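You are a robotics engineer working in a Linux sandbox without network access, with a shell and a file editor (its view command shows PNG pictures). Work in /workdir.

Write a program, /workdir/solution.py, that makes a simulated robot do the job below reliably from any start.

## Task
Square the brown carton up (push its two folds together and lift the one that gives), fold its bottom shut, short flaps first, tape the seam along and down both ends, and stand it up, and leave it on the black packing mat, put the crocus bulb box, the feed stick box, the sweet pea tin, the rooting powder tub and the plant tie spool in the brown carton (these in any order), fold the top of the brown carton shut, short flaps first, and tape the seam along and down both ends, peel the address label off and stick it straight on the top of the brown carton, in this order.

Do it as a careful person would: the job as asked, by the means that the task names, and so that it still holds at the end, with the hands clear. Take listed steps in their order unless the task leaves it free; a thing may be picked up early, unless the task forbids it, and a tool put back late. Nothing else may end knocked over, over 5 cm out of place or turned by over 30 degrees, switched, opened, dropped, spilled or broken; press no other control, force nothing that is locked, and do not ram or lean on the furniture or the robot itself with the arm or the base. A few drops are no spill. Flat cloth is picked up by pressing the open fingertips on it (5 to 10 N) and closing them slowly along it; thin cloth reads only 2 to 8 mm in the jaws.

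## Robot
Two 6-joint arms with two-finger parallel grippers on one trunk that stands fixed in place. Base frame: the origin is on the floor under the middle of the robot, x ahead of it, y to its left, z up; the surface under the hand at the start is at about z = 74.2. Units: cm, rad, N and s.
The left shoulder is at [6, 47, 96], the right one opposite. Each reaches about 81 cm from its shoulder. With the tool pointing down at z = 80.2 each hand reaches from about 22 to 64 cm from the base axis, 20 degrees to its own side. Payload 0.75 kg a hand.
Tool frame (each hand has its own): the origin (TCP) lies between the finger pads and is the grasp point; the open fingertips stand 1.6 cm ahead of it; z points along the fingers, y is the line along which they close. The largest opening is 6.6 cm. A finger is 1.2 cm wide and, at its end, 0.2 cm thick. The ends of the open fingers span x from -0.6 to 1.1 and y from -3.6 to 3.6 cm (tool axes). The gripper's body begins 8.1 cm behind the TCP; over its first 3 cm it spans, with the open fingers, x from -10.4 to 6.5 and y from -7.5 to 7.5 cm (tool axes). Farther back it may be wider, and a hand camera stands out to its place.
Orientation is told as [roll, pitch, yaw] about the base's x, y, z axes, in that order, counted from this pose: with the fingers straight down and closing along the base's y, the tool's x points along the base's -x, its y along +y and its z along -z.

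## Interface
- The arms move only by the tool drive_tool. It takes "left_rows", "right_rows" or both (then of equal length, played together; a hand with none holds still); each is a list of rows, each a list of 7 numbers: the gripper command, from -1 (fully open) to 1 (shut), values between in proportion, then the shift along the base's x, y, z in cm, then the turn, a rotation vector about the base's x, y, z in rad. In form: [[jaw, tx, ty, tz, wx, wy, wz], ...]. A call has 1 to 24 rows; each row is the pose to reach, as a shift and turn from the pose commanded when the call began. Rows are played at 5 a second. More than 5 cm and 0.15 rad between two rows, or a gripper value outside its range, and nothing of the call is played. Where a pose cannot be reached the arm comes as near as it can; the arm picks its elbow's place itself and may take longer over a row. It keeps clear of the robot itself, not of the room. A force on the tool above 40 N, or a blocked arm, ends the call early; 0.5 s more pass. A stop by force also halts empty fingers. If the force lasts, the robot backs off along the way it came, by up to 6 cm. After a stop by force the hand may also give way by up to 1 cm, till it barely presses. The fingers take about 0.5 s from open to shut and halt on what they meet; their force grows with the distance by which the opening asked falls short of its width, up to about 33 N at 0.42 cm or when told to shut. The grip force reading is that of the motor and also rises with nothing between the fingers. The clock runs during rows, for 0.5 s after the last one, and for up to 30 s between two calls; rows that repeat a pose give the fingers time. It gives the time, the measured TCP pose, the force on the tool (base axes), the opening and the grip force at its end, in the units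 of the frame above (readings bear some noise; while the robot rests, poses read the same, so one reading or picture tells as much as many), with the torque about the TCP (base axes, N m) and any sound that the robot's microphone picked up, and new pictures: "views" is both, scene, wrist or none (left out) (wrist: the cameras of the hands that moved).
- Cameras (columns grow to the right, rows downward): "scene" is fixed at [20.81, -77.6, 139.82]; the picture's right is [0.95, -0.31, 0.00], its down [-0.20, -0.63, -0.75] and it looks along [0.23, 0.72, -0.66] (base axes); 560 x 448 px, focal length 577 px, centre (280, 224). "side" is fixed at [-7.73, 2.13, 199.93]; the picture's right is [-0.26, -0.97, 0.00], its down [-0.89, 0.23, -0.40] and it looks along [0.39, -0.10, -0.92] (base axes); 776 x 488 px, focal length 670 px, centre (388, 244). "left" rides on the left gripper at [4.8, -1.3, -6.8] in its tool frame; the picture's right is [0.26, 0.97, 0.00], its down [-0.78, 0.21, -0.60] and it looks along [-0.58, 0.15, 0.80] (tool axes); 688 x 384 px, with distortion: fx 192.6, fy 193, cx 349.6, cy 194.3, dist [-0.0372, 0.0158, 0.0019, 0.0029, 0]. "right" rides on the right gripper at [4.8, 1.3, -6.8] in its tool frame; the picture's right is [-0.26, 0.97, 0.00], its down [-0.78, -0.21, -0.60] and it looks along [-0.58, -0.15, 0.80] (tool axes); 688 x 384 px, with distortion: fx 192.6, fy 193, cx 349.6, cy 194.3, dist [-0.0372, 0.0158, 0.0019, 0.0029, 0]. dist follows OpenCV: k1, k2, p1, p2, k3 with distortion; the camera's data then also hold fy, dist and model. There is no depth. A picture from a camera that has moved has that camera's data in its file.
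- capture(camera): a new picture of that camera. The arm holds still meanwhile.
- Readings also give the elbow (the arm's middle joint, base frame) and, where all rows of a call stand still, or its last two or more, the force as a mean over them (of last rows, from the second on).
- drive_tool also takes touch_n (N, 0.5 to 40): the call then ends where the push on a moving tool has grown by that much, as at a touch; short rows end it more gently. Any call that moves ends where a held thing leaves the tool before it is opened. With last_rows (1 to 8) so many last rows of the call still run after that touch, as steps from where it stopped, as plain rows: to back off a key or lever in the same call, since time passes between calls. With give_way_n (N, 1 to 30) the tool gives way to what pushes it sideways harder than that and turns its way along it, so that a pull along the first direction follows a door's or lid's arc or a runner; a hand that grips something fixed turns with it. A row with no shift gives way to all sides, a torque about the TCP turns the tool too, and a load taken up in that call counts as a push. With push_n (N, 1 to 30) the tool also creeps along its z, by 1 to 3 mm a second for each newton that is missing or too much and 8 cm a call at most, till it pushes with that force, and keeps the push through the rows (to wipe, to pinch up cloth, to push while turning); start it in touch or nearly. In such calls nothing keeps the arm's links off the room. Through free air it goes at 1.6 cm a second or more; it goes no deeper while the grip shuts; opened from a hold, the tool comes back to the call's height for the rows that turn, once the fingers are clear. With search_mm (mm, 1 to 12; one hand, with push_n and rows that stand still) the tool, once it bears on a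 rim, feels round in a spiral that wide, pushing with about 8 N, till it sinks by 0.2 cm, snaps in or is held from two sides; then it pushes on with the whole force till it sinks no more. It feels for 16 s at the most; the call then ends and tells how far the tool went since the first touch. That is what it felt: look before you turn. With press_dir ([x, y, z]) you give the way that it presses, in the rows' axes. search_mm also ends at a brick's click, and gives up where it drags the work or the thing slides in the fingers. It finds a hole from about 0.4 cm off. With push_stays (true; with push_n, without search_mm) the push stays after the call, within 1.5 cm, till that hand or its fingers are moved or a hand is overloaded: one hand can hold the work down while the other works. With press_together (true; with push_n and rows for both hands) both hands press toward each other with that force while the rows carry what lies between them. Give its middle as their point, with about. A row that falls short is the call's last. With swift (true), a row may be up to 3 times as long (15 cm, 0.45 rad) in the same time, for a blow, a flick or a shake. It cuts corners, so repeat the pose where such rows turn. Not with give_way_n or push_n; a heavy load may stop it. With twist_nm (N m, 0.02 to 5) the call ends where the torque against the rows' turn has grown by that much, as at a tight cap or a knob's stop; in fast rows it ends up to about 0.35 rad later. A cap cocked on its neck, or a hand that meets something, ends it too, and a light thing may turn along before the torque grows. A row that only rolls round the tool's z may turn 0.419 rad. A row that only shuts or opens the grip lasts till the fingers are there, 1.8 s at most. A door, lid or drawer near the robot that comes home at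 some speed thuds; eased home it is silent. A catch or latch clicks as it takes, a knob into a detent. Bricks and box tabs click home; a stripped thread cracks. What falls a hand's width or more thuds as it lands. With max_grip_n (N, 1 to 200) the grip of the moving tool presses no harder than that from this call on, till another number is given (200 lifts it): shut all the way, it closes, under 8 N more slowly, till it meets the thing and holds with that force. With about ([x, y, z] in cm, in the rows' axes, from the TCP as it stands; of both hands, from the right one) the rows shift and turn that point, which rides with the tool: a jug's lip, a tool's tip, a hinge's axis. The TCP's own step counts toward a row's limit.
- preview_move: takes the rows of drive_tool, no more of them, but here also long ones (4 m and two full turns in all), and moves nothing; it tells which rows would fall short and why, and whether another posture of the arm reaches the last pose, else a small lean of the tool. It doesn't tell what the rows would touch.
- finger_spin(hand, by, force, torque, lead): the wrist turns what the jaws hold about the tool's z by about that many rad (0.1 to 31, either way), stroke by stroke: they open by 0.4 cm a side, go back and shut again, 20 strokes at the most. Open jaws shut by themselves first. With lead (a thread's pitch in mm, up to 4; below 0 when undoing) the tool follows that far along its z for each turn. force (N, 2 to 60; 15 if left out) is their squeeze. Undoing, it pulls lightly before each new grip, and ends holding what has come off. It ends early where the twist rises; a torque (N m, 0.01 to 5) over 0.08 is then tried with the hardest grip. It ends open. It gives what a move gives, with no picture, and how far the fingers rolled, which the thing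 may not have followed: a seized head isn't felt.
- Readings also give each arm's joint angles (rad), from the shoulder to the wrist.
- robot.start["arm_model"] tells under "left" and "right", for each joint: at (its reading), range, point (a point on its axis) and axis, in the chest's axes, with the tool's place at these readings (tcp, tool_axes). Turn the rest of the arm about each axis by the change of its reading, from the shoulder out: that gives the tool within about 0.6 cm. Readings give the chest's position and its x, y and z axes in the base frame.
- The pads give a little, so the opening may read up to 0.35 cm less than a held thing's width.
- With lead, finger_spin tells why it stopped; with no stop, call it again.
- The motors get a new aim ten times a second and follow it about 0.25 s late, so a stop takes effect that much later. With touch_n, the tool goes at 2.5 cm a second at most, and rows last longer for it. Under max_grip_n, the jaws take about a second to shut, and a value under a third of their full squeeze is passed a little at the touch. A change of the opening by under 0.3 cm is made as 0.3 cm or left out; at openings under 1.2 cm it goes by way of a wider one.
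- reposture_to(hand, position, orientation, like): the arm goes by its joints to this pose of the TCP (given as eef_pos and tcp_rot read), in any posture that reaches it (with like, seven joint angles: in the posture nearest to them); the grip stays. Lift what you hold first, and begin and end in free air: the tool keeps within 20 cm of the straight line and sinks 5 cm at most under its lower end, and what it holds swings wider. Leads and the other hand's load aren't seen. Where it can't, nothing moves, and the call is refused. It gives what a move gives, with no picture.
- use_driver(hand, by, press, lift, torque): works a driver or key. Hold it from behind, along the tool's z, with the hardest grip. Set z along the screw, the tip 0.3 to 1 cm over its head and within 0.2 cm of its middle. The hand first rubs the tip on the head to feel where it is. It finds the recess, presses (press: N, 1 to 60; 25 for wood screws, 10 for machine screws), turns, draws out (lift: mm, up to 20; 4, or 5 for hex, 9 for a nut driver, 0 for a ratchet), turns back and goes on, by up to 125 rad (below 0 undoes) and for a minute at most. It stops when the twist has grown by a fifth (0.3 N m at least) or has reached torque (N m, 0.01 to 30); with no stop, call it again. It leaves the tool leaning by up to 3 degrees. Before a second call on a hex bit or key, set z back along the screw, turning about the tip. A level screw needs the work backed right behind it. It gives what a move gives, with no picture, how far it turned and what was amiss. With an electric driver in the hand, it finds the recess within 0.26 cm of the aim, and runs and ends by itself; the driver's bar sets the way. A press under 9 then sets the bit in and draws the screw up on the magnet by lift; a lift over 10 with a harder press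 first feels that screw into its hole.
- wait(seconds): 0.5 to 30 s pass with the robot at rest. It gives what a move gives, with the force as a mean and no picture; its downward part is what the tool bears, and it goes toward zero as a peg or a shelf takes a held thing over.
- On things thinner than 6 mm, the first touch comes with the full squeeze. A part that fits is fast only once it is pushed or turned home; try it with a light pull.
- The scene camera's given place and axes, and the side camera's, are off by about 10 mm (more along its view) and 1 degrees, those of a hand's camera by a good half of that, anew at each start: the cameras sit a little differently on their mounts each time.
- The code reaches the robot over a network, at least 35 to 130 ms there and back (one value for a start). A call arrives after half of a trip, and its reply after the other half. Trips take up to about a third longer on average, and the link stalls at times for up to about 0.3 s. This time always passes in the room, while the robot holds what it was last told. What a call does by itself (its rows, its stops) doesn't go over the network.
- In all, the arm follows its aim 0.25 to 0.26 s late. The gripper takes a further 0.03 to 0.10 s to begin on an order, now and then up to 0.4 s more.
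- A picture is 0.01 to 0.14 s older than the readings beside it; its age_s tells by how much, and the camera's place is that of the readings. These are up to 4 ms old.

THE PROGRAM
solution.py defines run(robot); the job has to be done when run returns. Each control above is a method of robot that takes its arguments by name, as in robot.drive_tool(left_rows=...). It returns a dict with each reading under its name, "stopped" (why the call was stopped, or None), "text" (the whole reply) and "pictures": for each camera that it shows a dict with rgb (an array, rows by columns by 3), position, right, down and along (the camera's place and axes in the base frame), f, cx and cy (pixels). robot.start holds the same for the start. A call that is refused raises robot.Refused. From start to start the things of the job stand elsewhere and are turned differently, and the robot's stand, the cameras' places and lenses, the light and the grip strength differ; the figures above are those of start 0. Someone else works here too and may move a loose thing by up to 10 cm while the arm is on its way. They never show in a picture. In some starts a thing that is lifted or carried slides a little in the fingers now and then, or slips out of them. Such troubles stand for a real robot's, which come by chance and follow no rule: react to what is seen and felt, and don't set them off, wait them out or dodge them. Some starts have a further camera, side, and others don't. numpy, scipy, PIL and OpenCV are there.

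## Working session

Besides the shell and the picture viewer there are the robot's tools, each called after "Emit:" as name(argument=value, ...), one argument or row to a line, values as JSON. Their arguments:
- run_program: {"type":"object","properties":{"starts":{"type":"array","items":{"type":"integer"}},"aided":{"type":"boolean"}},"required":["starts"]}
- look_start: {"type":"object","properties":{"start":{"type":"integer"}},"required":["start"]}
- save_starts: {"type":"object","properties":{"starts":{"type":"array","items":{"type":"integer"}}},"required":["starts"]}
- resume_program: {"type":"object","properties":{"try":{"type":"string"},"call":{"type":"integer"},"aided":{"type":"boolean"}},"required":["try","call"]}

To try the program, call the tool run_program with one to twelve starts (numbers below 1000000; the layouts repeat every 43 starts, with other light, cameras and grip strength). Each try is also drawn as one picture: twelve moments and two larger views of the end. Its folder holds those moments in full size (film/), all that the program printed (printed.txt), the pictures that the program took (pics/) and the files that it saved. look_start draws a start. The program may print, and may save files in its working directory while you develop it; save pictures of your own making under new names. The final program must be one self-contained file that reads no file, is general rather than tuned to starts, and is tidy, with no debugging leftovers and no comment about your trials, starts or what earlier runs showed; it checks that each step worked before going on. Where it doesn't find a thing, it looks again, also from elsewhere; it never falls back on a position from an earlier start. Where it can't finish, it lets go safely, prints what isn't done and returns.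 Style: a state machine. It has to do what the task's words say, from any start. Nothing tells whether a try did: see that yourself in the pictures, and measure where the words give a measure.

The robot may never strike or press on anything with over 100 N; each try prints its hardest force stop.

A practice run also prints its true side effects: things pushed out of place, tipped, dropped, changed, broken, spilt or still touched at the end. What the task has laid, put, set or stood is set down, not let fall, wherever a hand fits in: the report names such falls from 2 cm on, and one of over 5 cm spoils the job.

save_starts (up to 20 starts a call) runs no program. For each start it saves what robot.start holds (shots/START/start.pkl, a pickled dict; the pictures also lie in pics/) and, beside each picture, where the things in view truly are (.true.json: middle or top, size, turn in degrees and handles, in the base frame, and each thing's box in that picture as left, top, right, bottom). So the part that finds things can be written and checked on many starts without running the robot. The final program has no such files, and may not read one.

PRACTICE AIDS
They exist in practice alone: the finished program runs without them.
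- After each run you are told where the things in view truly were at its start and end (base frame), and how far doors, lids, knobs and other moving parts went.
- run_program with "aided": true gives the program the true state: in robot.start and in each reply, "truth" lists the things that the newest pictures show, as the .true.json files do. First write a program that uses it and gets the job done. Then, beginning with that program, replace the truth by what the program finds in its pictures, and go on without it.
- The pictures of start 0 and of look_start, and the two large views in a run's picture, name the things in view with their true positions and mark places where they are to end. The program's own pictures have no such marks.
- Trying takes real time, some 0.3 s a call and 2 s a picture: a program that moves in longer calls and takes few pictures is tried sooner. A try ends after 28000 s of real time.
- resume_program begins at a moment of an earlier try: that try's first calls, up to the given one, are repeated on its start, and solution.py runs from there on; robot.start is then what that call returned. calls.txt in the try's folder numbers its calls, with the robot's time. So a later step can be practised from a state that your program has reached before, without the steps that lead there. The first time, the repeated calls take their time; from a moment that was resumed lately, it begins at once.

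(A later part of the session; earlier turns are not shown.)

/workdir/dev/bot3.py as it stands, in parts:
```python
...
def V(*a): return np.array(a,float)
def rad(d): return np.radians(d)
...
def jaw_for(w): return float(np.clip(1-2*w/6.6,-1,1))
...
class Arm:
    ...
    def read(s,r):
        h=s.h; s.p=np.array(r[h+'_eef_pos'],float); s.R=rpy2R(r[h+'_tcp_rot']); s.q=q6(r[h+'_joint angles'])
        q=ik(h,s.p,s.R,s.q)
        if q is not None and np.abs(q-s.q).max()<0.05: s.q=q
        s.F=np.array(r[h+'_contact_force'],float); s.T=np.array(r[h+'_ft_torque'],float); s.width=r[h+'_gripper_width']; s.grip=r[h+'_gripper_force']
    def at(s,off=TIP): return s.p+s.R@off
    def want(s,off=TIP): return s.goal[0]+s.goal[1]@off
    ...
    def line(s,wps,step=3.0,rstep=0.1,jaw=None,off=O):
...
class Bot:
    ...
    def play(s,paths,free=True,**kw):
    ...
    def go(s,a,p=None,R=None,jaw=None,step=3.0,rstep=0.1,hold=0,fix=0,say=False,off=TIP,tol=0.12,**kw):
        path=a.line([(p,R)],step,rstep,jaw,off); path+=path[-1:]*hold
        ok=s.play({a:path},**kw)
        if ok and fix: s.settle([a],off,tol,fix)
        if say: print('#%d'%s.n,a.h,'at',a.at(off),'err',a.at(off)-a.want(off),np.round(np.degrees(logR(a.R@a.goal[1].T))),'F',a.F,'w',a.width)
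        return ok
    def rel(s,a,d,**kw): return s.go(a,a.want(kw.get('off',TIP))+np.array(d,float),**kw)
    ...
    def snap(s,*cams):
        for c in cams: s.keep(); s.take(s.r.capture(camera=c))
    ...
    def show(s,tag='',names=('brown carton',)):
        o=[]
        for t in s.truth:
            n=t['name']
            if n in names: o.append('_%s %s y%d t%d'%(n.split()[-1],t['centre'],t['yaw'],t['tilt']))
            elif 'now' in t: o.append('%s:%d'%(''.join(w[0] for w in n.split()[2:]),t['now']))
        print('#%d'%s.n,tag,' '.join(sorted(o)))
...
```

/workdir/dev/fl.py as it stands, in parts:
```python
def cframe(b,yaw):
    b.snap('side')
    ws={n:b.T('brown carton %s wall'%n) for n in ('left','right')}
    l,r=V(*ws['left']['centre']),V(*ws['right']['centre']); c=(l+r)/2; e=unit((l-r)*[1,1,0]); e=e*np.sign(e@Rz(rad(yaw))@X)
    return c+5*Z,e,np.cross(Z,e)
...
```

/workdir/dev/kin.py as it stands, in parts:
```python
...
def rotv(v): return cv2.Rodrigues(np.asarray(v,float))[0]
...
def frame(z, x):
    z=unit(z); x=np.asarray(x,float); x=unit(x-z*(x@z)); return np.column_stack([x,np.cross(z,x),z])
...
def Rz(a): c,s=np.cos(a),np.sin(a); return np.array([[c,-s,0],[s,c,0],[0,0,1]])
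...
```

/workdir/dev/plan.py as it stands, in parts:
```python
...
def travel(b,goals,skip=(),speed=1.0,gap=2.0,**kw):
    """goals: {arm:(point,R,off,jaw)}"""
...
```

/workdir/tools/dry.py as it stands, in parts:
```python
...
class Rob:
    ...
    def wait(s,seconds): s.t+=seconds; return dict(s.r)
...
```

```bash
cd /workdir; cat dev/kin.py dev/cam.py dev/bot3.py
```

```text
import numpy as np, cv2
from scipy.spatial.transform import Rotation as Rot
R0 = np.diag([-1.0, 1.0, -1.0])
def rpy2R(r): return Rot.from_euler('xyz', r).as_matrix() @ R0
def R2rpy(R): return Rot.from_matrix(R @ R0).as_euler('xyz')
def rotv(v): return cv2.Rodrigues(np.asarray(v,float))[0]
def logR(R): return Rot.from_matrix(R).as_rotvec()
def unit(v):
    v=np.asarray(v,float); return v/np.linalg.norm(v)
def frame(z, x):
    z=unit(z); x=np.asarray(x,float); x=unit(x-z*(x@z)); return np.column_stack([x,np.cross(z,x),z])
def Rx(a): c,s=np.cos(a),np.sin(a); return np.array([[1,0,0],[0,c,-s],[0,s,c]])
def Ry(a): c,s=np.cos(a),np.sin(a); return np.array([[c,0,s],[0,1,0],[-s,0,c]])
def Rz(a): c,s=np.cos(a),np.sin(a); return np.array([[c,-s,0],[s,c,0],[0,0,1]])
SG={'left':-1.0,'right':1.0}
SH={'left':np.array([6,47,96.]),'right':np.array([6,-47,96.])}
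UP=np.array([5.955,0,30.]); FORE=30.0; HAND=19.98
LIM=np.array([[-3.054,3.054],[-1.815,1.2217],[0.035,3.1067],[-3.054,3.054],[-1.8326,2.199],[-3.054,3.054]])
def fk(h,q,full=False):
    s=SG[h]
    A=Rz(s*q[0]); B=A@Ry(q[1]); e=SH[h]+B@UP
    C=B@Ry(q[2]); w=e+C[:,2]*FORE
    D=C@Rz(s*q[3]); E=D@Ry(q[4]); F=E@Rz(s*q[5])
    p=w+F[:,2]*HAND
    if full:
        ax=np.array([[0,0,s],A[:,1],A[:,1],s*C[:,2],D[:,1],s*F[:,2]]); pt=np.array([SH[h],SH[h],e,w,w,w])
        return p,F,ax,pt
    return p,F
def jac(h,q):
    p,F,ax,pt=fk(h,q,True)
    return np.vstack([np.cross(ax,p-pt).T,ax.T])
def ik(h,p,R,near=None):
    s=SG[h]; w=p-R[:,2]*HAND-SH[h]
    q0=np.arctan2(w[1],w[0]); r=np.hypot(w[0],w[1]); d=np.hypot(r,w[2]); L=np.linalg.norm(UP); off=np.arctan2(UP[0],UP[2])
    c=(d*d-L*L-FORE**2)/(2*L*FORE)
    if abs(c)>1: return None
    b=np.arccos(c); a=np.arctan2(r,w[2])-np.arctan2(FORE*np.sin(b),L+FORE*np.cos(b))
    q1=a-off; q2=b+off
    M=(Rz(q0)@Ry(q1+q2)).T@R
    q4=np.arccos(np.clip(M[2,2],-1,1)); q3=np.arctan2(M[1,2],M[0,2]); q5=np.arctan2(M[2,1],-M[2,0])
    wrap=lambda x:(x+np.pi)%(2*np.pi)-np.pi
    S=[np.array([s*q0,q1,q2,s*q3,q4,s*q5]),np.array([s*q0,q1,q2,s*wrap(q3+np.pi),-q4,s*wrap(q5+np.pi)])]
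    if near is None: return S[0]
    for q in S:
        for i in (3,5): q[i]=near[i]+wrap(q[i]-near[i])
    return min(S,key=lambda q:np.abs(q-near).sum())
def margin(q): return -9 if q is None else min((q-LIM[:,0]).min(),(LIM[:,1]-q).min())
def q6(a): return np.array([a[0],a[1],a[3],a[4],a[5],a[6]],float)
class Cam:
    def __init__(s,pic):
        s.rgb=pic.get('rgb'); s.p=np.array(pic['position'],float)
        U,_,V=np.linalg.svd(np.column_stack([pic['right'],pic['down'],pic['along']])); s.R=U@V
        s.f=np.array([pic['f'],pic.get('fy',pic['f'])],float); s.c=np.array([pic['cx'],pic['cy']],float)
        s.dist=np.array(pic.get('dist',np.zeros(5)),float)
    def project(s,P):
        Q=(np.asarray(P,float)-s.p)@s.R; z=np.maximum(Q[...,2],1e-3); x,y=Q[...,0]/z,Q[...,1]/z
        k1,k2,p1,p2,k3=s.dist; r=np.minimum(x*x+y*y,9); g=1+r*(k1+r*(k2+r*k3))
        return np.stack([x*g+2*p1*x*y+p2*(r+2*x*x),y*g+p1*(r+2*y*y)+2*p2*x*y],-1)*s.f+s.c-0.5
    def ray(s,uv):
        uv=np.asarray(uv,float); K=np.array([[s.f[0],0,s.c[0]-.5],[0,s.f[1],s.c[1]-.5],[0,0,1]])
        n=cv2.undistortPointsIter(uv.reshape(-1,1,2),K,s.dist,None,None,(3,40,1e-6)).reshape(-1,2)
        d=np.c_[n,np.ones(len(n))]@s.R.T
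        return (d/np.linalg.norm(d,axis=1,keepdims=True)).reshape(uv.shape[:-1]+(3,))
    def on_plane(s,uv,z):
        d=s.ray(uv); return s.p+d*((z-s.p[2])/d[...,2:3])
np.set_printoptions(suppress=True,linewidth=200,precision=2)
HANDS=('left','right')
X,Y,Z=np.eye(3)
O=np.zeros(3)
def V(*a): return np.array(a,float)
def rad(d): return np.radians(d)
def norm(v): return float(np.linalg.norm(v))
TIP=V(0,0,1.6)
BAND={'left':V(.0051,.0098,.0083,.0025,.0022,.006),'right':V(.0062,.0062,.0098,.0025,.0022,.003)}
SAG={'left':V(.007,.002,.009,.001),'right':V(.0005,-.0005,.006,.0027)}
SOFT=V(1,1,1,3.3,3,3)
def sag(h,q,load):
    p,F,ax,pt=fk(h,q,True); w=pt[3]
    def torque(c,k): return np.cross(c-pt,-Z)[:k].ravel().reshape(-1,3).__mul__(ax[:k]).sum(1).tolist()+[0]*(6-k)
    G=np.array([torque(pt[2],2),torque(w,3),torque(w+10*F[:,2],6),torque(w+10*F[:,0],6),torque(p+F@load[1],6)])/30
    return SOFT*(np.r_[SAG[h],load[0]]@G)
def jaw_for(w): return float(np.clip(1-2*w/6.6,-1,1))
class Unreachable(Exception): pass
class Arm:
    def __init__(s,h,r):
        s.h=h; s.read(r); s.aim=(s.p+0.9*Z,R0); s.goal=(s.p,s.R); s.gq=s.q.copy(); s.bias=np.zeros(6); s.side=np.zeros(6); s.load=(0,O); s.held=np.zeros((0,4))
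        s.jaw=1.0 if s.grip>3 else jaw_for(s.width)
    def read(s,r):
        h=s.h; s.p=np.array(r[h+'_eef_pos'],float); s.R=rpy2R(r[h+'_tcp_rot']); s.q=q6(r[h+'_joint angles'])
        q=ik(h,s.p,s.R,s.q)
        if q is not None and np.abs(q-s.q).max()<0.05: s.q=q
        s.F=np.array(r[h+'_contact_force'],float); s.T=np.array(r[h+'_ft_torque'],float); s.width=r[h+'_gripper_width']; s.grip=r[h+'_gripper_force']
    def at(s,off=TIP): return s.p+s.R@off
    def want(s,off=TIP): return s.goal[0]+s.goal[1]@off
    def plan(s,path):
        q0,side,bias,out=s.gq,s.side,s.bias,[]
        for j,p,R in path:
            q=ik(s.h,p,R,q0)
            if margin(q)<0: raise Unreachable('%s %s %s'%(s.h,p,q))
            side=np.clip(side+(q-q0)/0.0015,-1,1); bias=bias*np.exp(-norm(q-q0)/1.2); q0=q
            out.append((j,fk(s.h,q-bias-sag(s.h,q,s.load)+BAND[s.h]*side),(p,R),q,side,bias))
        return out
    def line(s,wps,step=3.0,rstep=0.1,jaw=None,off=O):
        p0,Ra=s.goal; p0=p0+Ra@off; out=[]; j=s.jaw if jaw is None else jaw
        for p,R in wps:
            p=p0 if p is None else np.array(p,float); R=Ra if R is None else R
            w=logR(R@Ra.T); a=norm(w); n=max(1,int(np.ceil(max((norm(p-p0)+a*norm(off))/step,a/rstep))))
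            for k in range(1,n+1):
                Rk=rotv(w*k/n)@Ra; out.append((j,p0+(p-p0)*k/n-Rk@off,Rk))
            p0,Ra=p,R
        return out
    def here(s):
        s.goal=(s.p,s.R)
class Bot:
    def __init__(s, robot):
        s.r=robot; s.last=robot.start; s.truth=robot.start.get('truth',[]); s.n=0; s.pics=dict(robot.start.get('pictures',{}))
        s.arm={h:Arm(h,robot.start) for h in HANDS}; s.L,s.R=s.arm['left'],s.arm['right']
    def keep(s): s.states[s.n]=pickle.dumps((s.n,{h:dict(a.__dict__) for h,a in s.arm.items()},s.mem))
    def take(s,r):
        s.n+=1; s.last=r; s.truth=r.get('truth',s.truth); s.pics.update(r.get('pictures',{}))
        if 'left_eef_pos' in r:
            for a in s.arm.values(): a.read(r)
    def play(s,paths,free=True,**kw):
        n=max(len(v) for v in paths.values())
        plans={a:a.plan(v+v[-1:]*(n-len(v))) for a,v in paths.items()}
        for k in range(0,n,24):
            rows={a.h+'_rows':[[float(j),*map(float,p-a.aim[0]),*map(float,logR(R@a.aim[1].T))] for j,(p,R),*_ in v[k:k+24]] for a,v in plans.items()}
            opts=dict(kw)
            if k+24<n: opts.pop('views',None)
            s.keep(); s.take(s.r.drive_tool(**rows,**opts)); why=s.last['stopped']
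            extra={k:v for k,v in s.last.items() if not k.startswith(('left_','right_','chest','right joints allow','left joints allow')) and not k.startswith('stop') and k not in('text','clock','truth','pictures','stopped')}
            if extra: print('  ++',s.n,str(extra)[:300])
            if any('out of reach' in k for k in extra): raise Unreachable(str(extra))
            if why:
                'as much as was asked' in why or print('  STOP',s.n,why[:150])
                for a,v in plans.items():
                    v=v[k:k+24]; a.jaw=v[-1][0]
                    if "row's line" in why:
                        i=int(why.split('row')[1].split()[0].strip(':,'))-1; i=min(i,len(v)-1)
                        p0,Ra=v[i-1][1] if i else a.aim; p1,R1=v[i][1]; d=p1-p0
                        t=(a.p-p0)@d/max(d@d,1e-9) if d@d>1e-4 else 1
                        a.aim=(p0+d*t,rotv(logR(R1@Ra.T)*np.clip(t,0,1))@Ra); a.side=np.zeros(6)
                    else: a.aim=(a.p,a.R); a.side=np.zeros(6)
                    a.gq=ik(a.h,*a.aim,a.q)+a.bias+sag(a.h,a.q,a.load); a.goal=fk(a.h,a.gq)
                return False
            for a,v in plans.items(): a.jaw,a.aim,a.goal,a.gq,a.side,a.bias=v[k:k+24][-1]
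        for a in plans:
            if free is True or (free and a in free):
                a.bias=a.bias+a.q-a.gq; a.gq=a.q.copy()
        return True
    def settle(s,arms,off=TIP,tol=0.12,n=3,**kw):
        for i in range(n):
            todo=[a for a in arms if norm(a.at(off)-a.want(off))>tol]
            if not todo: break
            s.play({a:[(a.jaw,*a.goal)] for a in todo},**kw)
    def go(s,a,p=None,R=None,jaw=None,step=3.0,rstep=0.1,hold=0,fix=0,say=False,off=TIP,tol=0.12,**kw):
        path=a.line([(p,R)],step,rstep,jaw,off); path+=path[-1:]*hold
        ok=s.play({a:path},**kw)
        if ok and fix: s.settle([a],off,tol,fix)
        if say: print('#%d'%s.n,a.h,'at',a.at(off),'err',a.at(off)-a.want(off),np.round(np.degrees(logR(a.R@a.goal[1].T))),'F',a.F,'w',a.width)
        return ok
    def rel(s,a,d,**kw): return s.go(a,a.want(kw.get('off',TIP))+np.array(d,float),**kw)
    def both(s,dl,dr,step=1.0,**kw):
        return s.play({a:a.line([(a.goal[0]+np.array(d,float),None)],step) for a,d in ((s.L,dl),(s.R,dr))},**kw)
    def snap(s,*cams):
        for c in cams: s.keep(); s.take(s.r.capture(camera=c))
    def wait(s,t): s.keep(); s.take(s.r.wait(seconds=t))
    def T(s,name):
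        for t in s.truth:
            if t['name']==name: return t
    def show(s,tag='',names=('brown carton',)):
        o=[]
        for t in s.truth:
            n=t['name']
            if n in names: o.append('_%s %s y%d t%d'%(n.split()[-1],t['centre'],t['yaw'],t['tilt']))
            elif 'now' in t: o.append('%s:%d'%(''.join(w[0] for w in n.split()[2:]),t['now']))
        print('#%d'%s.n,tag,' '.join(sorted(o)))
    def wall(s):
        for n,f in (('left',1),('right',1),('back',-1)):
            t=s.T('brown carton %s wall'%n)
            if t: return t['now'] if f>0 else round(180-t['now'],1)
    def feel(s,a,d,most,off=TIP,step=0.3,lag=0.25):
        d=unit(d)
        for i in range(int(most/step+0.5)):
            s.rel(a,d*step,off=off,free=False)
            if (a.want(off)-a.at(off))@d>lag: return True
        return False
```

```bash
cd /workdir; cat dev/plan.py dev/sq.py dev/gun.py dev/wrap.py mk tools/last.sh tools/dry.py
```

```text
class Box:
    def __init__(s,centre,size,R=np.eye(3),round=False):
        s.c,s.half,s.R,s.round=np.array(centre,float),np.array(size,float)/2,R,round
    def dist(s,P):
        Q=np.abs((P-s.c)@s.R)
        d=np.stack([np.hypot(Q[...,0],Q[...,1])-s.half[0],Q[...,2]-s.half[2]],-1) if s.round else Q-s.half
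        return np.linalg.norm(np.maximum(d,0),axis=-1)+np.minimum(d.max(-1),0)
BODY=np.array([[x,y,-9.8,1.8] for x in (-2,2) for y in (-5.9,-3,0,3,5.9)]+[[-5.3,0,-11.5,2.6],[-8,1,-11,2.6],[-8,-1,-11,2.6],[4.6,0,-8.6,2.1],[0,0,-13,3.2],[0,0,-16.5,3.2],[0,0,-20,3.6]])
FINGER=np.array([[0,.2,1.0,.7],[-.1,.55,-.8,1.1],[-.3,1.0,-3.2,1.7],[-.5,1.4,-6.2,2.2]])
def hand_balls(width):
    f=FINGER+[0,width/2,0,0]
    return np.vstack([f,f*[1,-1,1,1],BODY])
def arm_balls(h,q,hand):
    p,F,_,pt=fk(h,q,True); k=np.linspace(0,1,7)[1:,None]
    links=np.vstack([pt[3]+(pt[2]-pt[3])*k,pt[2]+(pt[0]-pt[2])*k[:4]])
    return np.vstack([np.c_[p+hand[:,:3]@F.T,hand[:,3]],np.c_[links,np.full(len(links),3.6)]])
def solve(h,p,R):
    q=ik(h,p,R)
    return q if margin(q)>0.04 and q[4]>0.2 else None
class Planner:
    def __init__(s,a,boxes,balls,width):
        s.a,s.boxes,s.other=a,boxes,balls
        s.hand=np.vstack([hand_balls(width),a.held])
    def clear(s,qs):
        B=np.array([arm_balls(s.a.h,q,s.hand) for q in qs]); P,r=B[...,:3],B[...,3]
        d=[(x.dist(P)-r).min(1) for x in s.boxes]
        d.append((np.linalg.norm(P[:,:,None]-s.other[:,:3],axis=-1)-r[...,None]-s.other[:,3]).min((1,2))-1.0)
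        return np.array(d).T
    def ok(s,qs): return qs is not None and (s.clear(qs)>s.need).all()
    def joints(s,q0,q1):
        return np.linspace(q0,q1,int(np.abs((q1-q0)*[1,1,1,.5,.6,.4]).max()/0.05)+2)
    def straight(s,q0,q1):
        (p0,Ra),(p1,Rb)=fk(s.a.h,q0),fk(s.a.h,q1); w=logR(Rb@Ra.T); qs=[q0]
        for t in np.linspace(0,1,int(max(norm(p1-p0)/2,norm(w)/0.08))+2)[1:]:
            q=ik(s.a.h,p0+(p1-p0)*t,rotv(w*t)@Ra,qs[-1])
            if margin(q)<0.02 or q[4]<0.2 or np.abs(q-qs[-1]).max()>0.25: return None
            qs.append(q)
        return np.array(qs) if np.abs(qs[-1]-q1).max()<0.01 else None
    def link(s,q0,q1):
        for way in (s.straight,s.joints):
            qs=way(q0,q1)
            if s.ok(qs): return qs
    def route(s,q0,q1,gap=2.0):
        s.need=np.minimum(gap,s.clear([q0,q1]).min(0)-0.15)
        qs=s.link(q0,q1)
        if qs is not None: return qs
        rng=np.random.default_rng(0); ends=[[q0[None]],[q1[None]]]; found=[]
        for i in range(600):
            tree,other=ends[i%2],ends[1-i%2]; stem=tree[rng.integers(len(tree))]
            t=rng.uniform(0,0.6)*(rng.random()<0.7); p,R=fk(s.a.h,stem[-1]+t*(other[0][0]-stem[-1]))
            q=solve(s.a.h,p+(rng.normal(size=3)+[0,0,0.8])*rng.uniform(2,9),rotv(rng.normal(size=3)*0.15)@R)
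            if q is None or not s.ok([q]): continue
            leg=s.link(stem[-1],q)
            if leg is None: continue
            tree.append(np.vstack([stem,leg[1:]]))
            for far in [other[0],min(other,key=lambda v:norm(v[-1]-q))]:
                leg=s.link(q,far[-1])
                if leg is not None:
                    qs=np.vstack([tree[-1],leg[1:],far[::-1][1:]]); found.append(qs[::-1] if i%2 else qs); break
            if len(found)>=4: break
        if not found: raise Unreachable('no way for the %s arm'%s.a.h)
        qs=min(found,key=len)
        for i in range(12):
            j,k=sorted(rng.integers(len(qs),size=2))
            leg=s.link(qs[j],qs[k]) if k>j+3 else None
            if leg is not None and len(leg)<=k-j: qs=np.vstack([qs[:j],leg,qs[k+1:]])
        return qs
def timed(h,qs,speed=1.0):
    P=[fk(h,q) for q in qs]
    d=[max(norm(b[0]-a[0])/4.0,norm(logR(b[1]@a[1].T))/0.125,np.abs(v).max()/0.16)/speed for a,b,v in zip(P,P[1:],np.diff(qs,axis=0))]
    t=np.r_[0,np.cumsum(d)]; w=np.r_[0.5,np.ones(int(t[-1])),0.6,0.25]; ts=np.cumsum(w)/w.sum()*t[-1]
    return [fk(h,np.array([np.interp(x,t,qs[:,j]) for j in range(6)])) for x in ts]
def travel(b,goals,skip=(),speed=1.0,gap=2.0,**kw):
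    """goals: {arm:(point,R,off,jaw)}"""
    boxes=[x for k,x in b.world.items() if k not in skip]; routes={}; at={a:a.gq for a in (b.L,b.R)}; hands={}
    for a,(p,R,off,jaw) in goals.items():
        q=solve(a.h,p-R@off,R)
        if q is None: raise Unreachable('%s %s %s'%(a.h,p,ik(a.h,p-R@off,R)))
        o=b.R if a is b.L else b.L; jaw=a.jaw if jaw is None else jaw
        pl=Planner(a,boxes,arm_balls(o.h,at[o],np.vstack([hand_balls(o.width),o.held])),max(a.width,3.3*(1-jaw))); hands[a]=pl.hand
        routes[a]=[(jaw,*x) for x in timed(a.h,pl.route(ik(a.h,*a.goal,a.gq),q,gap),speed)]; at[a]=q
    if len(routes)==2:
        n=max(map(len,routes.values())); B=[np.array([arm_balls(a.h,v[3],hands[a]) for v in a.plan(r+r[-1:]*(n-len(r)))]) for a,r in routes.items()]
        d=np.linalg.norm(B[0][:,:,None,:3]-B[1][:,None,:,:3],axis=-1)-B[0][:,:,None,3]-B[1][:,None,:,3]
        if d.min()>min(4,d[0].min()-0.2,d[-1].min()-0.2): return b.play(routes,**kw)
    return all(b.play({a:r},**kw) for a,r in routes.items())
def room(mat):
    m=V(mat[0],mat[1],0)
    return dict(table=Box(V(60,0,64.1),(200,300,20.2)),platform=Box(V(0,0,72),(41,120,20)),pole=Box(V(-8,0,120),(10,10,90)),
        planter=Box(m+V(18.5,48,124),(26,26,50),round=True),card=Box(m+V(31,14,85),(22,42,24)),printer=Box(m+V(24,-10,78),(16,14,8.5)))
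EL,ER=V(0.6,0,1.6),V(0,-3.3,1.6)
def lean(Rc,sign,deg,x): return Rc@frame([0,sign*np.sin(rad(deg)),-np.cos(rad(deg))],x)
def pop(b):
    L,R=b.L,b.R
    b.snap('side')
    t=b.T('brown carton'); a=rad(t['yaw']+90); Rc=Rz(a); c=V(*t['centre'][:2],74.2)
    u=Rc@Y; v=Rc@X
    RL=lean(Rc,-1,18,-Y); RR=lean(Rc,1,14,-X)
    tipL=c+u*11.6; tipR=c-u*27.0
    b.play({L:L.line([(tipL+4*Z,RL)],jaw=-0.6,off=EL),R:R.line([(tipR+4*Z,RR)],jaw=-1,off=ER)})
    b.play({L:L.line([(tipL+1.2*Z,RL)],1,off=EL),R:R.line([(tipR+1.0*Z,RR)],1,off=ER)}); b.settle([L,R])
    b.feel(L,-Z,2,EL); b.feel(R,-Z,2,ER); z0=L.at(EL)[2]-0.37,R.at(ER)[2]-0.05
    b.go(L,V(*tipL[:2],z0[0]+0.39),off=EL,fix=2,tol=0.08)
    b.go(R,V(*tipR[:2],z0[1]+0.87),off=ER,fix=2,tol=0.08)
    gap=lambda:(L.at(EL)-R.at(ER))@u
    while gap()>37.5: b.rel(R,0.4*u,off=ER,step=0.2)
    A=L.at(EL); C=R.at(ER)
    def squeeze(d,lift):
        eL=A-L.at(EL); eR=C+lift*Z-R.at(ER)
        eL=eL-u*(eL@u); eR=eR-u*(eR@u); eL[2]=0
        return b.both(-d*1.3*u+0.6*eL,d*0.7*u+0.6*eR,0.5,free=False)
    b.both(-0.3*u,0.7*u,0.2,free=False)
    b.rel(R,2.5*Z+0.1*u,step=0.5,free=False)
    for i in range(20):
        ok=squeeze(0.2,2.5)
        if not ok or b.wall()>4 or norm(L.F)>35 or norm(R.F)>35: break
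    return Rc,A,z0
def erect(b,Rc,z0):
    L,R=b.L,b.R; u=Rc@Y
    A=L.at(EL); B=A-22*u; B[2]=z0[1]+0.35
    def arc(t,r=15): return B+r*(-u*np.cos(rad(t))+Z*np.sin(rad(t)))
    def say(t): print(b.n,t,b.wall(),R.at(ER)-arc(t),R.F)
    b.play({L:L.line([(A-0.8*u-0.2*Z,None)],0.4,off=EL),R:R.line([(arc(25)+0.8*u,None)],0.6,off=ER)},free=False)
    b.play({L:L.line([(A-0.2*u,None)],0.4,off=EL),R:R.line([(arc(t)+0.3*u,None) for t in range(30,71,5)],2,off=ER)},free=False); say(70)
    ts=np.linspace(70,92,9)[1:]
    b.play({L:L.line([(A-0.2*u,lean(Rc,-1,38,-Y))],off=EL,rstep=0.05),R:R.line([(arc(t)-0.3*Z*(t-70)/22,lean(Rc,1,14-8*(t-70)/22,-X)) for t in ts]+[(arc(92)-1.3*Z,None)],2,off=ER)},free=False); say(92)
    b.play({L:L.line([(A+4*u+4*Z,None),(A+18*u+18*Z,None)],off=EL)})
    b.play({R:R.line([(arc(t)-dz*Z,None) for t,dz in ((100,1.3),(110,1.1),(120,0.9),(132,0.8))],1,off=ER)},free=False); say(132)
    b.wait(6)
    b.play({R:R.line([(arc(t)-dz*Z,None) for t,dz in ((120,0.2),(110,0),(100,-0.3))]+[(arc(90)-u+3*Z,None),(arc(90)-12*u+8*Z,None)],2,off=ER)}); say(90)
def flip(b):
    L,R=b.L,b.R
    b.snap('side')
    w=V(*b.T('brown carton back wall')['centre']); Rc=Rz(rad(b.T('brown carton')['yaw']+90))
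    R1=Rc@frame(X,-Y); g=w+Rc@V(-5.4,0,0)
    b.go(R,V(24,-25,100),R1,off=O,jaw=-0.8)
    b.go(R,g+Rc@V(-10.5,0,2.2),off=O,say=1); b.snap('right'); b.play({R:R.line([(g+Rc@V(-4,0,2.0),None),(g-2*Rc@X,None),(g,None)],2)}); b.settle([R])
    b.go(R,jaw=1,hold=2,free=False,say=1); b.snap('right')
    R2=frame(-Z,-X)
    b.play({R:R.line([(g+V(0,0,6),None),(V(34,-8,101),Rc@Ry(rad(35))@frame(X,-Y)),(V(39,-15,101),R2),(V(39,-15,94),R2)],2.5)}); b.snap('scene','side'); b.show()
    b.go(R,V(39,-15,92.8),off=O,fix=1); b.show(); b.go(R,V(39,-15,92.2),off=O,free=False,say=1); b.show()
    b.go(R,jaw=0,hold=2,free=False); b.rel(R,12*Z); b.snap('scene','side','right'); b.show()
def gunR(th,travel=-X):
    gx=-np.sin(rad(th))*travel-np.cos(rad(th))*Z; gy=np.sin(rad(th))*Z-np.cos(rad(th))*travel
    return np.column_stack([gx,gy,np.cross(gx,gy)])
G2T=np.diag([-1.0,1.0,-1.0])
def gstate(b):
    t=b.T('red tape gun'); return t and (t['centre'],t['yaw'],t['tilt'],t['handles'])
def takegun(b,gxg=-18.6):
    R=b.R; t=b.T('red tape gun') or dict(centre=[42.9,-35.8],yaw=5)
    Rg=Rz(rad(t['yaw'])); roller=V(*t['centre'][:2],76.9)+Rg@V(14.15,-5.05,0)
    g=roller+Rg@V(gxg,3.36,-0.9)
    b.go(R,g+12*Z,Rg@G2T,jaw=-0.3,off=O); b.go(R,g+3*Z,off=O,fix=1); b.go(R,g,off=O,step=1,fix=1,say=1)
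    b.go(R,jaw=1,hold=3,free=False,say=1)
    off=R.R.T@(roller-R.p); foot=off+V(0,0,2.9); b.mem['off']=off; b.mem['gun']=(roller,Rg)
    R1=gunR(50); w=logR(R1@Rg.T); path=[]
    for s in np.linspace(0,0.75,16)[1:]:
        Rk=rotv(w*s)@Rg; low=1.2*np.sqrt(1-Rk[2,2]**2)
        path.append((V(*roller[:2],74.0+low+0.15),Rk@G2T))
    for k in range(3):
        b.play({R:R.line(path[5*k:5*k+5],off=foot)}); b.snap('scene'); print(R.at(foot),R.F,R.T,R.width,gstate(b))
    b.go(R,V(*roller[:2],82),R1@G2T,off=foot,say=1); b.snap('scene'); print(gstate(b))
    return off
def look(b,a,target,frm,up=Z,jaw=-1):
    d=unit(np.array(target)-frm); R=frame(d,up); R=R@Ry(rad(17))
    b.go(a,frm-R@V(4.8,-1.3 if a.h=='left' else 1.3,-6.8),R,off=O,jaw=jaw)
import pickle,base64,traceback,sys,types
_m=types.ModuleType('solmod'); _m.__dict__.update(globals()); sys.modules['solmod']=_m
for _v in list(globals().values()):
    if isinstance(_v,type) and _v.__module__==__name__: _v.__module__='solmod'
def run(robot):
    b=Bot(robot); b.mem={}; b.states={}
    if RESUME:
        n,arms,b.mem=pickle.loads(base64.b64decode(RESUME)); b.n=n
        for h in arms: b.arm[h].__dict__.update(arms[h])
    b.world=b.mem.setdefault('world',{})
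    try: main(b)
    except Exception as e: print('Traceback',type(e).__name__,e,[(f.name,f.lineno) for f in traceback.extract_tb(e.__traceback__)][1:])
    b.keep(); pickle.dump(b.states,open('states.pkl','wb'))
#!/usr/bin/env python3
# mk [-r RUN CALL] files...   builds solution.py; with -r the arm state after that call is put in
import sys,pickle,base64,os,py_compile,glob
os.chdir('/workdir'); a=sys.argv[1:]; res='None'
if a[0]=='-r':
    run=glob.glob('runs/%s*'%a[1])[0]; S=pickle.load(open(run+'/states.pkl','rb')); n=int(a[2]); a=a[3:]
    res=repr(base64.b64encode(S[n]).decode())
src=''.join(open(f).read() for f in ['dev/kin.py','dev/cam.py','dev/bot3.py','dev/plan.py']+a)
src+='\nRESUME=%s\n'%res+open('dev/wrap.py').read()
open('solution.py','w').write(src); py_compile.compile('solution.py',doraise=True)
#!/bin/bash
# last.sh cols scale cam:n ...   montage of the newest pictures of the newest run
cd /workdir; P=${RUN:-$(ls -dt runs/* | head -1)}/pics; c=$1; s=$2; shift 2; F=""
for a in "$@"; do cam=${a%%:*}; r=${a#*:}; n=${r%%@*}; crop=""; [[ $r == *@* ]] && crop="@${r#*@}"; for f in $(ls $P/*_$cam.png | tail -$n); do F="$F $f$crop"; done; done
python3 tools/m.py tmp/a.png $c $s $F
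import sys,pickle,os,importlib.util,numpy as np,json,glob,base64
os.chdir('/workdir/tmp')
spec=importlib.util.spec_from_file_location('sol','/workdir/solution.py'); S=importlib.util.module_from_spec(spec); spec.loader.exec_module(S)
st=int(sys.argv[1]) if len(sys.argv)>1 else 21
start=pickle.load(open('/workdir/shots/%d/start.pkl'%st,'rb'))
truth={}
for f in glob.glob('/workdir/shots/%d/pics/*.true.json'%st):
    d=json.load(open(f)); d=d if isinstance(d,list) else d.get('things',d)
    for t in d: truth[t['name']]=t
class Rob:
    class Refused(Exception): pass
    def __init__(s):
        s.start=dict(start); s.start['truth']=list(truth.values()); s.r={k:v for k,v in s.start.items() if k!='pictures'}; s.r['stopped']=None; s.t=0
        s.pose={h:(np.array(start[h+'_eef_pos']),S.rpy2R(start[h+'_tcp_rot'])) for h in S.HANDS}; s.q={h:S.q6(start[h+'_joint angles']) for h in S.HANDS}
        if getattr(S,'RESUME',None):
            n,arms,mem=pickle.loads(base64.b64decode(S.RESUME))
            for h in arms: s.pose[h]=arms[h]['aim']; s.q[h]=arms[h]['q']
    def drive_tool(s,**kw):
        for h in S.HANDS:
            rows=kw.get(h+'_rows')
            if not rows: continue
            p0,R0=s.pose[h]; a=np.zeros(7); k=3 if kw.get('swift') else 1
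            for r in rows:
                r=np.array(r); assert np.linalg.norm(r[1:4]-a[1:4])<=5*k and np.linalg.norm(S.logR(S.rotv(r[4:])@S.rotv(a[4:]).T))<=0.15*k,('row too long',h,r,a); a=r
                p,R=p0+r[1:4],S.rotv(r[4:])@R0; s.q[h]=S.ik(h,p,R,s.q[h])
            s.pose[h]=(p,R); s.r[h+'_eef_pos']=p; s.r[h+'_tcp_rot']=S.R2rpy(R); q=s.q[h]; s.r[h+'_joint angles']=[q[0],q[1],0,*q[2:]]; n=len(rows)
        s.t+=0.2*n+0.6; s.r['clock']=s.t
        return dict(s.r)
    def capture(s,camera): 
        r=dict(s.r); r['pictures']={camera:start['pictures'].get(camera,start['pictures']['scene'])}; return r
    def wait(s,seconds): s.t+=seconds; return dict(s.r)
r=Rob()
import io,contextlib
buf=io.StringIO()
with contextlib.redirect_stdout(buf): S.run(r)
o=buf.getvalue(); print(o[o.index('Traceback'):] if 'Traceback' in o else o[-900:] if 'Error' in o or 'Unreach' in o or len(sys.argv)>2 else 'ok','t=%.0f'%r.t)
```

Emit:
resume_program(
  try="044_start21",
  call=49,
  aided=true,
)

```text
start 21: the program ran to its end; ended at 119 s after 22 calls; force stops 0; side effects: none; picture: runs/046_start21/film.png
truly, at the start (base frame, cm): brown carton middle [38.5, 0.5, 74.4], turned -90.0 degrees; black packing mat top [38.5, -7.0, 74.2], turned 90.0 degrees; crocus bulb box middle [33.4, 27.2, 76.0], turned -89.0 degrees; brown carton inside top [34.0, 0.5, 82.0], turned -90.0 degrees; feed stick box middle [42.5, 24.8, 75.2], turned -70.0 degrees; sweet pea tin middle [54.4, 19.2, 75.1], turned -37.0 degrees; rooting powder tub middle [56.6, 27.4, 76.0], turned -85.0 degrees; plant tie spool middle [56.5, 3.4, 76.0], turned 29.0 degrees; address label middle [61.5, -17.0, 81.5], turned -90.0 degrees; hanging planter middle [57.0, 41.0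, 121.1], turned 90.0 degrees; brown carton front bottom flap middle [29.6, 0.5, 74.4], turned to 0.0 degrees (shut 90.0, open 0.0); brown carton back bottom flap middle [29.6, -14.5, 75.3], turned to 0.0 degrees (shut 90.0, open 0.0); brown carton left wall middle [38.5, 4.0, 75.0], turned to 2.0 degrees (shut 90.0, open 0.0); brown carton left bottom flap middle [30.0, 4.0, 75.0], turned to 0.0 degrees (shut 90.0, open 0.0); brown carton back wall middle [38.5, -14.5, 75.3], turned to 178.0 degrees (shut 90.0, open 0.0); brown carton left top flap middle [47.0, 4.0, 75.0], turned to 0.0 degrees (shut 90.0, open 0.0)
truly, at the end (base frame, cm): brown carton middle [49.1, -2.9, 86.8], turned 164.0 degrees; crocus bulb box middle [33.4, 27.2, 76.0], turned -89.0 degrees; brown carton inside top [47.1, -10.3, 91.3], turned 164.0 degrees; feed stick box middle [42.5, 24.8, 75.2], turned -70.0 degrees; sweet pea tin middle [54.4, 19.2, 75.1], turned -37.0 degrees; rooting powder tub middle [56.6, 27.4, 76.0], turned -85.0 degrees; plant tie spool middle [56.5, 3.4, 76.0], turned 29.0 degrees; address label middle [61.5, -17.0, 81.5], turned -90.0 degrees; brown carton right bottom flap middle [33.5, -5.7, 95.3], turned to 0.7 degrees (shut 90.0, open 0.0); brown carton right wall middle [33.4, -5.7, 86.8], turned to 64.5 degrees (shut 90.0, open 0.0); brown carton left bottom flap middle [54.8, -11.7, 95.3], turned to 1.4 degrees (shut 90.0, open 0.0); brown carton left wall middle [54.9, -11.8, 86.8], turned to 64.5 degrees (shut 90.0, open 0.0); brown carton back bottom flap middle [39.2, -14.6, 95.7], turned to -0.1 degrees (shut 90.0, open 0.0); brown carton back wall middle [39.2, -14.6, 86.8], turned to 115.5 degrees (shut 90.0, open 0.0); brown carton right top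 flap middle [33.4, -5.6, 78.4], turned to -0.0 degrees (shut 90.0, open 0.0); brown carton left top flap middle [54.9, -11.8, 78.4], turned to 0.0 degrees (shut 90.0, open 0.0)
truly, parts that move: brown carton front bottom flap turns from 90 (shut) to 0 (open) degrees: 0 at the start, 0 to 0.1 on the way, 0.1 at the end; brown carton back bottom flap turns from 90 (shut) to 0 (open) degrees: 0 at the start, -0.1 to 0 on the way, -0.1 at the end; brown carton left wall turns from 90 (shut) to 0 (open) degrees: 2 at the start, 2 to 88.8 on the way, 64.5 at the end; brown carton left bottom flap turns from 90 (shut) to 0 (open) degrees: 0 at the start, 0 to 1.5 on the way, 1.4 at the end; brown carton back wall turns from 90 (shut) to 0 (open) degrees: 178 at the start, 91.2 to 178 on the way, 115.5 at the end; brown carton left top flap turns from 90 (shut) to 0 (open) degrees: 0 at the start, 0 to 0 on the way, 0 at the end; brown carton right bottom flap turns from 90 (shut) to 0 (open) degrees: -0 at the start, -0 to 0.7 on the way, 0.7 at the end; brown carton back top flap turns from 90 (shut) to 0 (open) degrees: 0 at the start, 0 to 0.1 on the way, 0.1 at the end
#52 right at [ 33.48 -17.16  92.95] err [0.18 0.03 0.45] [ 1. -1. -0.] F [0.4 1.9 4.2] w 0.29
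[ 38.6  -10.85  91.8 ] [ 0.7  -0.72  0.  ]
#58  _carton [44.3, -5.7, 86.8] y134 t90 bw:92 lbf:0 ltf:0 lw:88 rbf:0 rtf:0 rw:88
#60  _carton [46.7, -0.4, 87.1] y164 t91 bbf:0 bw:120 lbf:1 lw:60 rbf:0 rtf:0 rw:60
[0.31 0.05 1.57] [ 0.3  0.2 11.9]
#63  _carton [46.6, -0.2, 86.8] y163 t90 bbf:0 bw:115 lbf:1 lw:64 rbf:0 rtf:0 rw:64
#65  _carton [49.6, -3.4, 86.9] y166 t90 bbf:0 bw:123 lbf:1 lw:57 rbf:0 rtf:0 rw:57
[ 0.13 -0.11  0.17] [ 4.3 -7.  -1.1]
#68  _carton [49.6, -3.4, 86.9] y166 t90 bbf:0 bw:122 lbf:1 lw:57 rbf:0 rtf:0 rw:57
#71  _carton [49.1, -2.9, 86.8] y164 t90 bbf:0 bw:115 lbf:1 lw:64 rbf:0 rtf:0 rw:64
```

View /workdir/runs/046_start21/film.png

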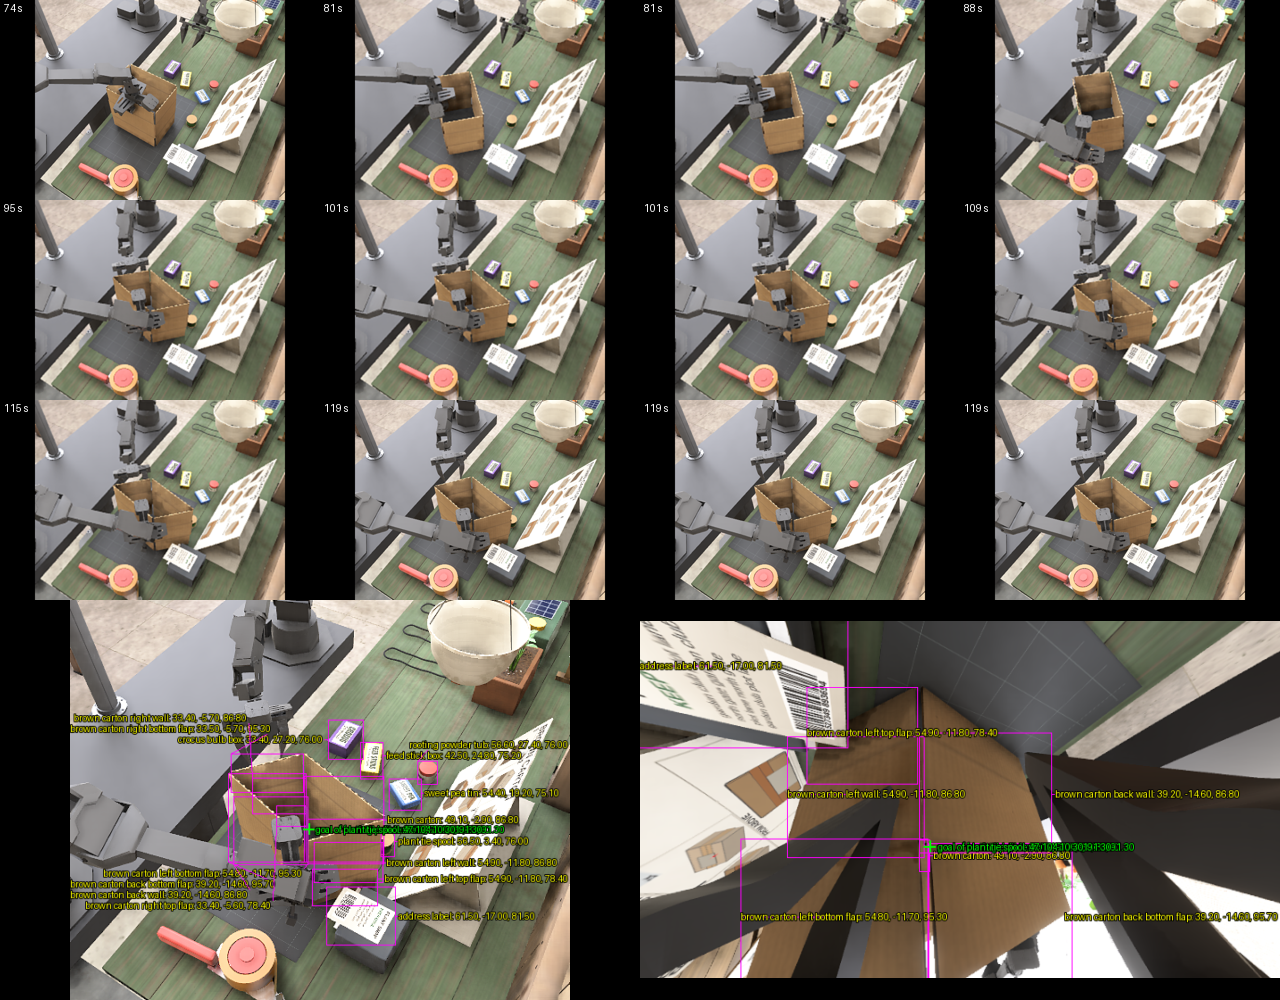

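```bash
cd /workdir; sed -n 1,12p runs/046_start21/calls.txt | cut -c1-150; cat > dev/e25.py <<'E'
def hinge_turn(out,t): return rotv(np.cross(out,Z)*rad(t))
def foldN(b,a,h,out,xdir,t1=45,top=135,hold=5,r=5.5,dbg=True):
    Rv=frame(-Z,xdir); s=np.sign(Rv[:,1]@out)
    def on(t,r,side=0): return h+hinge_turn(out,t)@(r*Z+side*out)
    travel(b,{a:(on(0,11),Rv,O,-0.5)})
    b.go(a,on(0,r),off=O,fix=1); b.go(a,jaw=1,hold=2,free=False)
    b.play({a:a.line([(on(t,r),hinge_turn(out,t)@Rv) for t in np.linspace(0,t1,7)[1:]])},free=False); b.snap('side'); b.show('pinched')
    rt=r-1.6; path=[]; R1=hinge_turn(out,t1)@Rv; W=5.0
    for w in np.linspace(0.35,W,8)[1:]: path.append((jaw_for(w),on(t1,r,0.175-w/2),R1))
    b.play({a:path},free=False); b.snap('side'); b.show('open')
    off=V(0,s*W/2,1.6)
    b.play({a:a.line([(on(t,rt,0.175),hinge_turn(out,l)@Rv) for t,l in zip(np.linspace(t1,90,7)[1:],np.linspace(t1,0,7)[1:])],1.5,off=off)},free=False); b.snap('side'); b.show('90')
    b.play({a:a.line([(on(t,np.interp(t,[90,135],[rt,2.8]),0.175),Rv) for t in np.linspace(90,top,5)[1:]],1.5,off=off)},free=False); b.snap('side'); b.show('top'); print(a.at(off)-a.want(off),a.F)
    b.wait(hold); b.rel(a,13*Z); b.snap('side'); b.show('rest')
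def main(b):
    L,R=b.L,b.R
    c,e,n=cframe(b,-45); b.mem['c']=(c,e,n)
    foldN(b,R,c+11.15*e,e,-n)
    c,e,n=cframe(b,-45); print(c,e)
    foldN(b,R,c-11.15*e,-e,-n)
E
./mk -r 046 54 dev/sq.py dev/fl.py dev/e25.py; python3 tools/dry.py
```

```text
1 0.1 s capture
2 4.0 s drive_tool
3 5.2 s drive_tool
4 6.1 s drive_tool
5 6.9 s drive_tool
6 7.8 s drive_tool
7 8.6 s drive_tool
8 9.4 s drive_tool
9 10.3 s drive_tool
10 11.1 s drive_tool
11 12.0 s drive_tool
12 12.8 s drive_tool
Traceback TypeError 'NoneType' object is not subscriptable [('main', 364), ('cframe', 333)]
 t=0
```

```bash
cd /workdir; python3 - <<'E'
s=open('dev/fl.py').read()
s=s.replace("""    l,r=V(*ws""","""    if not all(ws.values()): print('no truth'); return b.mem.get('c',(V(38.6,-10.85,91.8),Rz(rad(yaw))@X,Rz(rad(yaw))@Y))
    l,r=V(*ws""")
open('dev/fl.py','w').write(s)
E
./mk -r 046 54 dev/sq.py dev/fl.py dev/e25.py; python3 tools/dry.py; sed -n 48,57p runs/046_start21/calls.txt
```

```text
ok t=44
48 74.2 s capture
49 74.3 s capture
50 76.6 s drive_tool
51 77.4 s drive_tool
52 78.7 s drive_tool
53 80.5 s drive_tool
54 82.0 s drive_tool
55 82.2 s capture
56 87.8 s drive_tool
57 89.7 s drive_tool
```

Emit:
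resume_program(
  try="046_start21",
  call=54,
  aided=true,
)

```text
start 21: the program ran to its end; ended at 129 s after 31 calls; force stops 0; side effects: none; picture: runs/047_start21/film.png
truly, at the start (base frame, cm): brown carton middle [38.5, 0.5, 74.4], turned -90.0 degrees; black packing mat top [38.5, -7.0, 74.2], turned 90.0 degrees; crocus bulb box middle [33.4, 27.2, 76.0], turned -89.0 degrees; brown carton inside top [34.0, 0.5, 82.0], turned -90.0 degrees; feed stick box middle [42.5, 24.8, 75.2], turned -70.0 degrees; sweet pea tin middle [54.4, 19.2, 75.1], turned -37.0 degrees; rooting powder tub middle [56.6, 27.4, 76.0], turned -85.0 degrees; plant tie spool middle [56.5, 3.4, 76.0], turned 29.0 degrees; address label middle [61.5, -17.0, 81.5], turned -90.0 degrees; hanging planter middle [57.0, 41.0, 121.1], turned 90.0 degrees; brown carton front bottom flap middle [29.6, 0.5, 74.4], turned to 0.0 degrees (shut 90.0, open 0.0); brown carton back bottom flap middle [29.6, -14.5, 75.3], turned to 0.0 degrees (shut 90.0, open 0.0); brown carton left wall middle [38.5, 4.0, 75.0], turned to 2.0 degrees (shut 90.0, open 0.0); brown carton left bottom flap middle [30.0, 4.0, 75.0], turned to 0.0 degrees (shut 90.0, open 0.0); brown carton back wall middle [38.5, -14.5, 75.3], turned to 178.0 degrees (shut 90.0, open 0.0); brown carton left top flap middle [47.0, 4.0, 75.0], turned to 0.0 degrees (shut 90.0, open 0.0)
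truly, at the end (base frame, cm): brown carton middle [41.8, -3.6, 86.8], turned 137.0 degrees; black packing mat top [38.5, -7.0, 74.2], turned 90.0 degrees; crocus bulb box middle [33.4, 27.2, 76.0], turned -89.0 degrees; brown carton inside top [36.5, -9.1, 91.3], turned 137.0 degrees; feed stick box middle [42.5, 24.8, 75.2], turned -70.0 degrees; sweet pea tin middle [54.4, 19.2, 75.1], turned -37.0 degrees; rooting powder tub middle [56.6, 27.4, 76.0], turned -85.0 degrees; plant tie spool middle [56.5, 3.4, 76.0], turned 29.0 degrees; address label middle [61.5, -17.0, 81.5], turned -90.0 degrees; brown carton right bottom flap middle [27.9, -1.0, 95.3], turned to -1.4 degrees (shut 90.0, open 0.0); brown carton front bottom flap middle [41.8, -3.6, 95.7], turned to 0.1 degrees (shut 90.0, open 0.0); brown carton back bottom flap middle [30.4, -13.9, 95.7], turned to -0.1 degrees (shut 90.0, open 0.0); brown carton left bottom flap middle [43.6, -15.8, 95.2], turned to 13.4 degrees (shut 90.0, open 0.0); brown carton right wall middle [28.0, -1.1, 86.8], turned to 85.5 degrees (shut 90.0, open 0.0); brown carton back wall middle [30.4, -13.9, 86.8], turned to 94.5 degrees (shut 90.0, open 0.0); hanging planter middle [57.0, 41.0, 121.1], turned 90.0 degrees
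truly, parts that move: brown carton front bottom flap turns from 90 (shut) to 0 (open) degrees: 0 at the start, 0 to 0.1 on the way, 0.1 at the end; brown carton back bottom flap turns from 90 (shut) to 0 (open) degrees: 0 at the start, -0.1 to 0 on the way, -0.1 at the end; brown carton left wall turns from 90 (shut) to 0 (open) degrees: 2 at the start, 2 to 88.8 on the way, 85.5 at the end; brown carton left bottom flap turns from 90 (shut) to 0 (open) degrees: 0 at the start, 0 to 42.5 on the way, 13.4 at the end; brown carton back wall turns from 90 (shut) to 0 (open) degrees: 178 at the start, 91.2 to 178 on the way, 94.5 at the end; brown carton left top flap turns from 90 (shut) to 0 (open) degrees: 0 at the start, 0 to 0 on the way, 0 at the end; brown carton right bottom flap turns from 90 (shut) to 0 (open) degrees: -0 at the start, -1.9 to -0 on the way, -1.4 at the end; brown carton back top flap turns from 90 (shut) to 0 (open) degrees: 0 at the start, 0 to 0.1 on the way, 0.1 at the end
#61 pinched _carton [43.9, -5.4, 87.4] y136 t91 bbf:0 bw:92 fbf:0 lbf:42 ltf:0 lw:87 rbf:0
#63 open _carton [42.6, -4.4, 86.8] y135 t90 bbf:0 bw:93 fbf:0 lbf:27 ltf:0 lw:86 rbf:0
#65 90 _carton [41.6, -3.1, 86.8] y136 t90 bbf:0 bw:94 fbf:0 ftf:0 lbf:18 ltf:0 lw:85
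#67 top _carton [41.8, -3.2, 86.9] y136 t90 bbf:0 bw:94 fbf:0 ftf:1 lbf:17 ltf:0 lw:85
[-0.26  0.04  0.16] [-0.3  0.9  3.9]
#70 rest _carton [41.7, -3.2, 86.8] y136 t90 bbf:0 bw:94 fbf:0 lbf:17 lw:85 rbf:0
no truth
[ 38.6  -10.85  91.8 ] [ 0.7  -0.72  0.  ]
#76 pinched _carton [41.5, -2.9, 86.8] y136 t90 bbf:0 bw:94 fbf:0 lbf:17 lw:85 rbf:-1 rw:85
#78 open _carton [41.7, -3.2, 86.8] y136 t90 bbf:0 bw:94 fbf:0 lbf:14 lw:85 rbf:-1 rw:85
#80 90 _carton [41.8, -3.6, 86.8] y137 t90 bbf:0 bw:94 fbf:0 lbf:13 lw:85 rbf:-1 rw:85
#82 top _carton [41.8, -3.6, 86.8] y137 t90 bbf:0 bw:94 fbf:0 lbf:13 rbf:-1 rtf:0 rw:85
[-0.22 -0.23 -0.2 ] [-3.2 -5.4  0.4]
#85 rest _carton [41.8, -3.6, 86.8] y137 t90 bbf:0 bw:94 fbf:0 lbf:13 rbf:-1 rw:85
```

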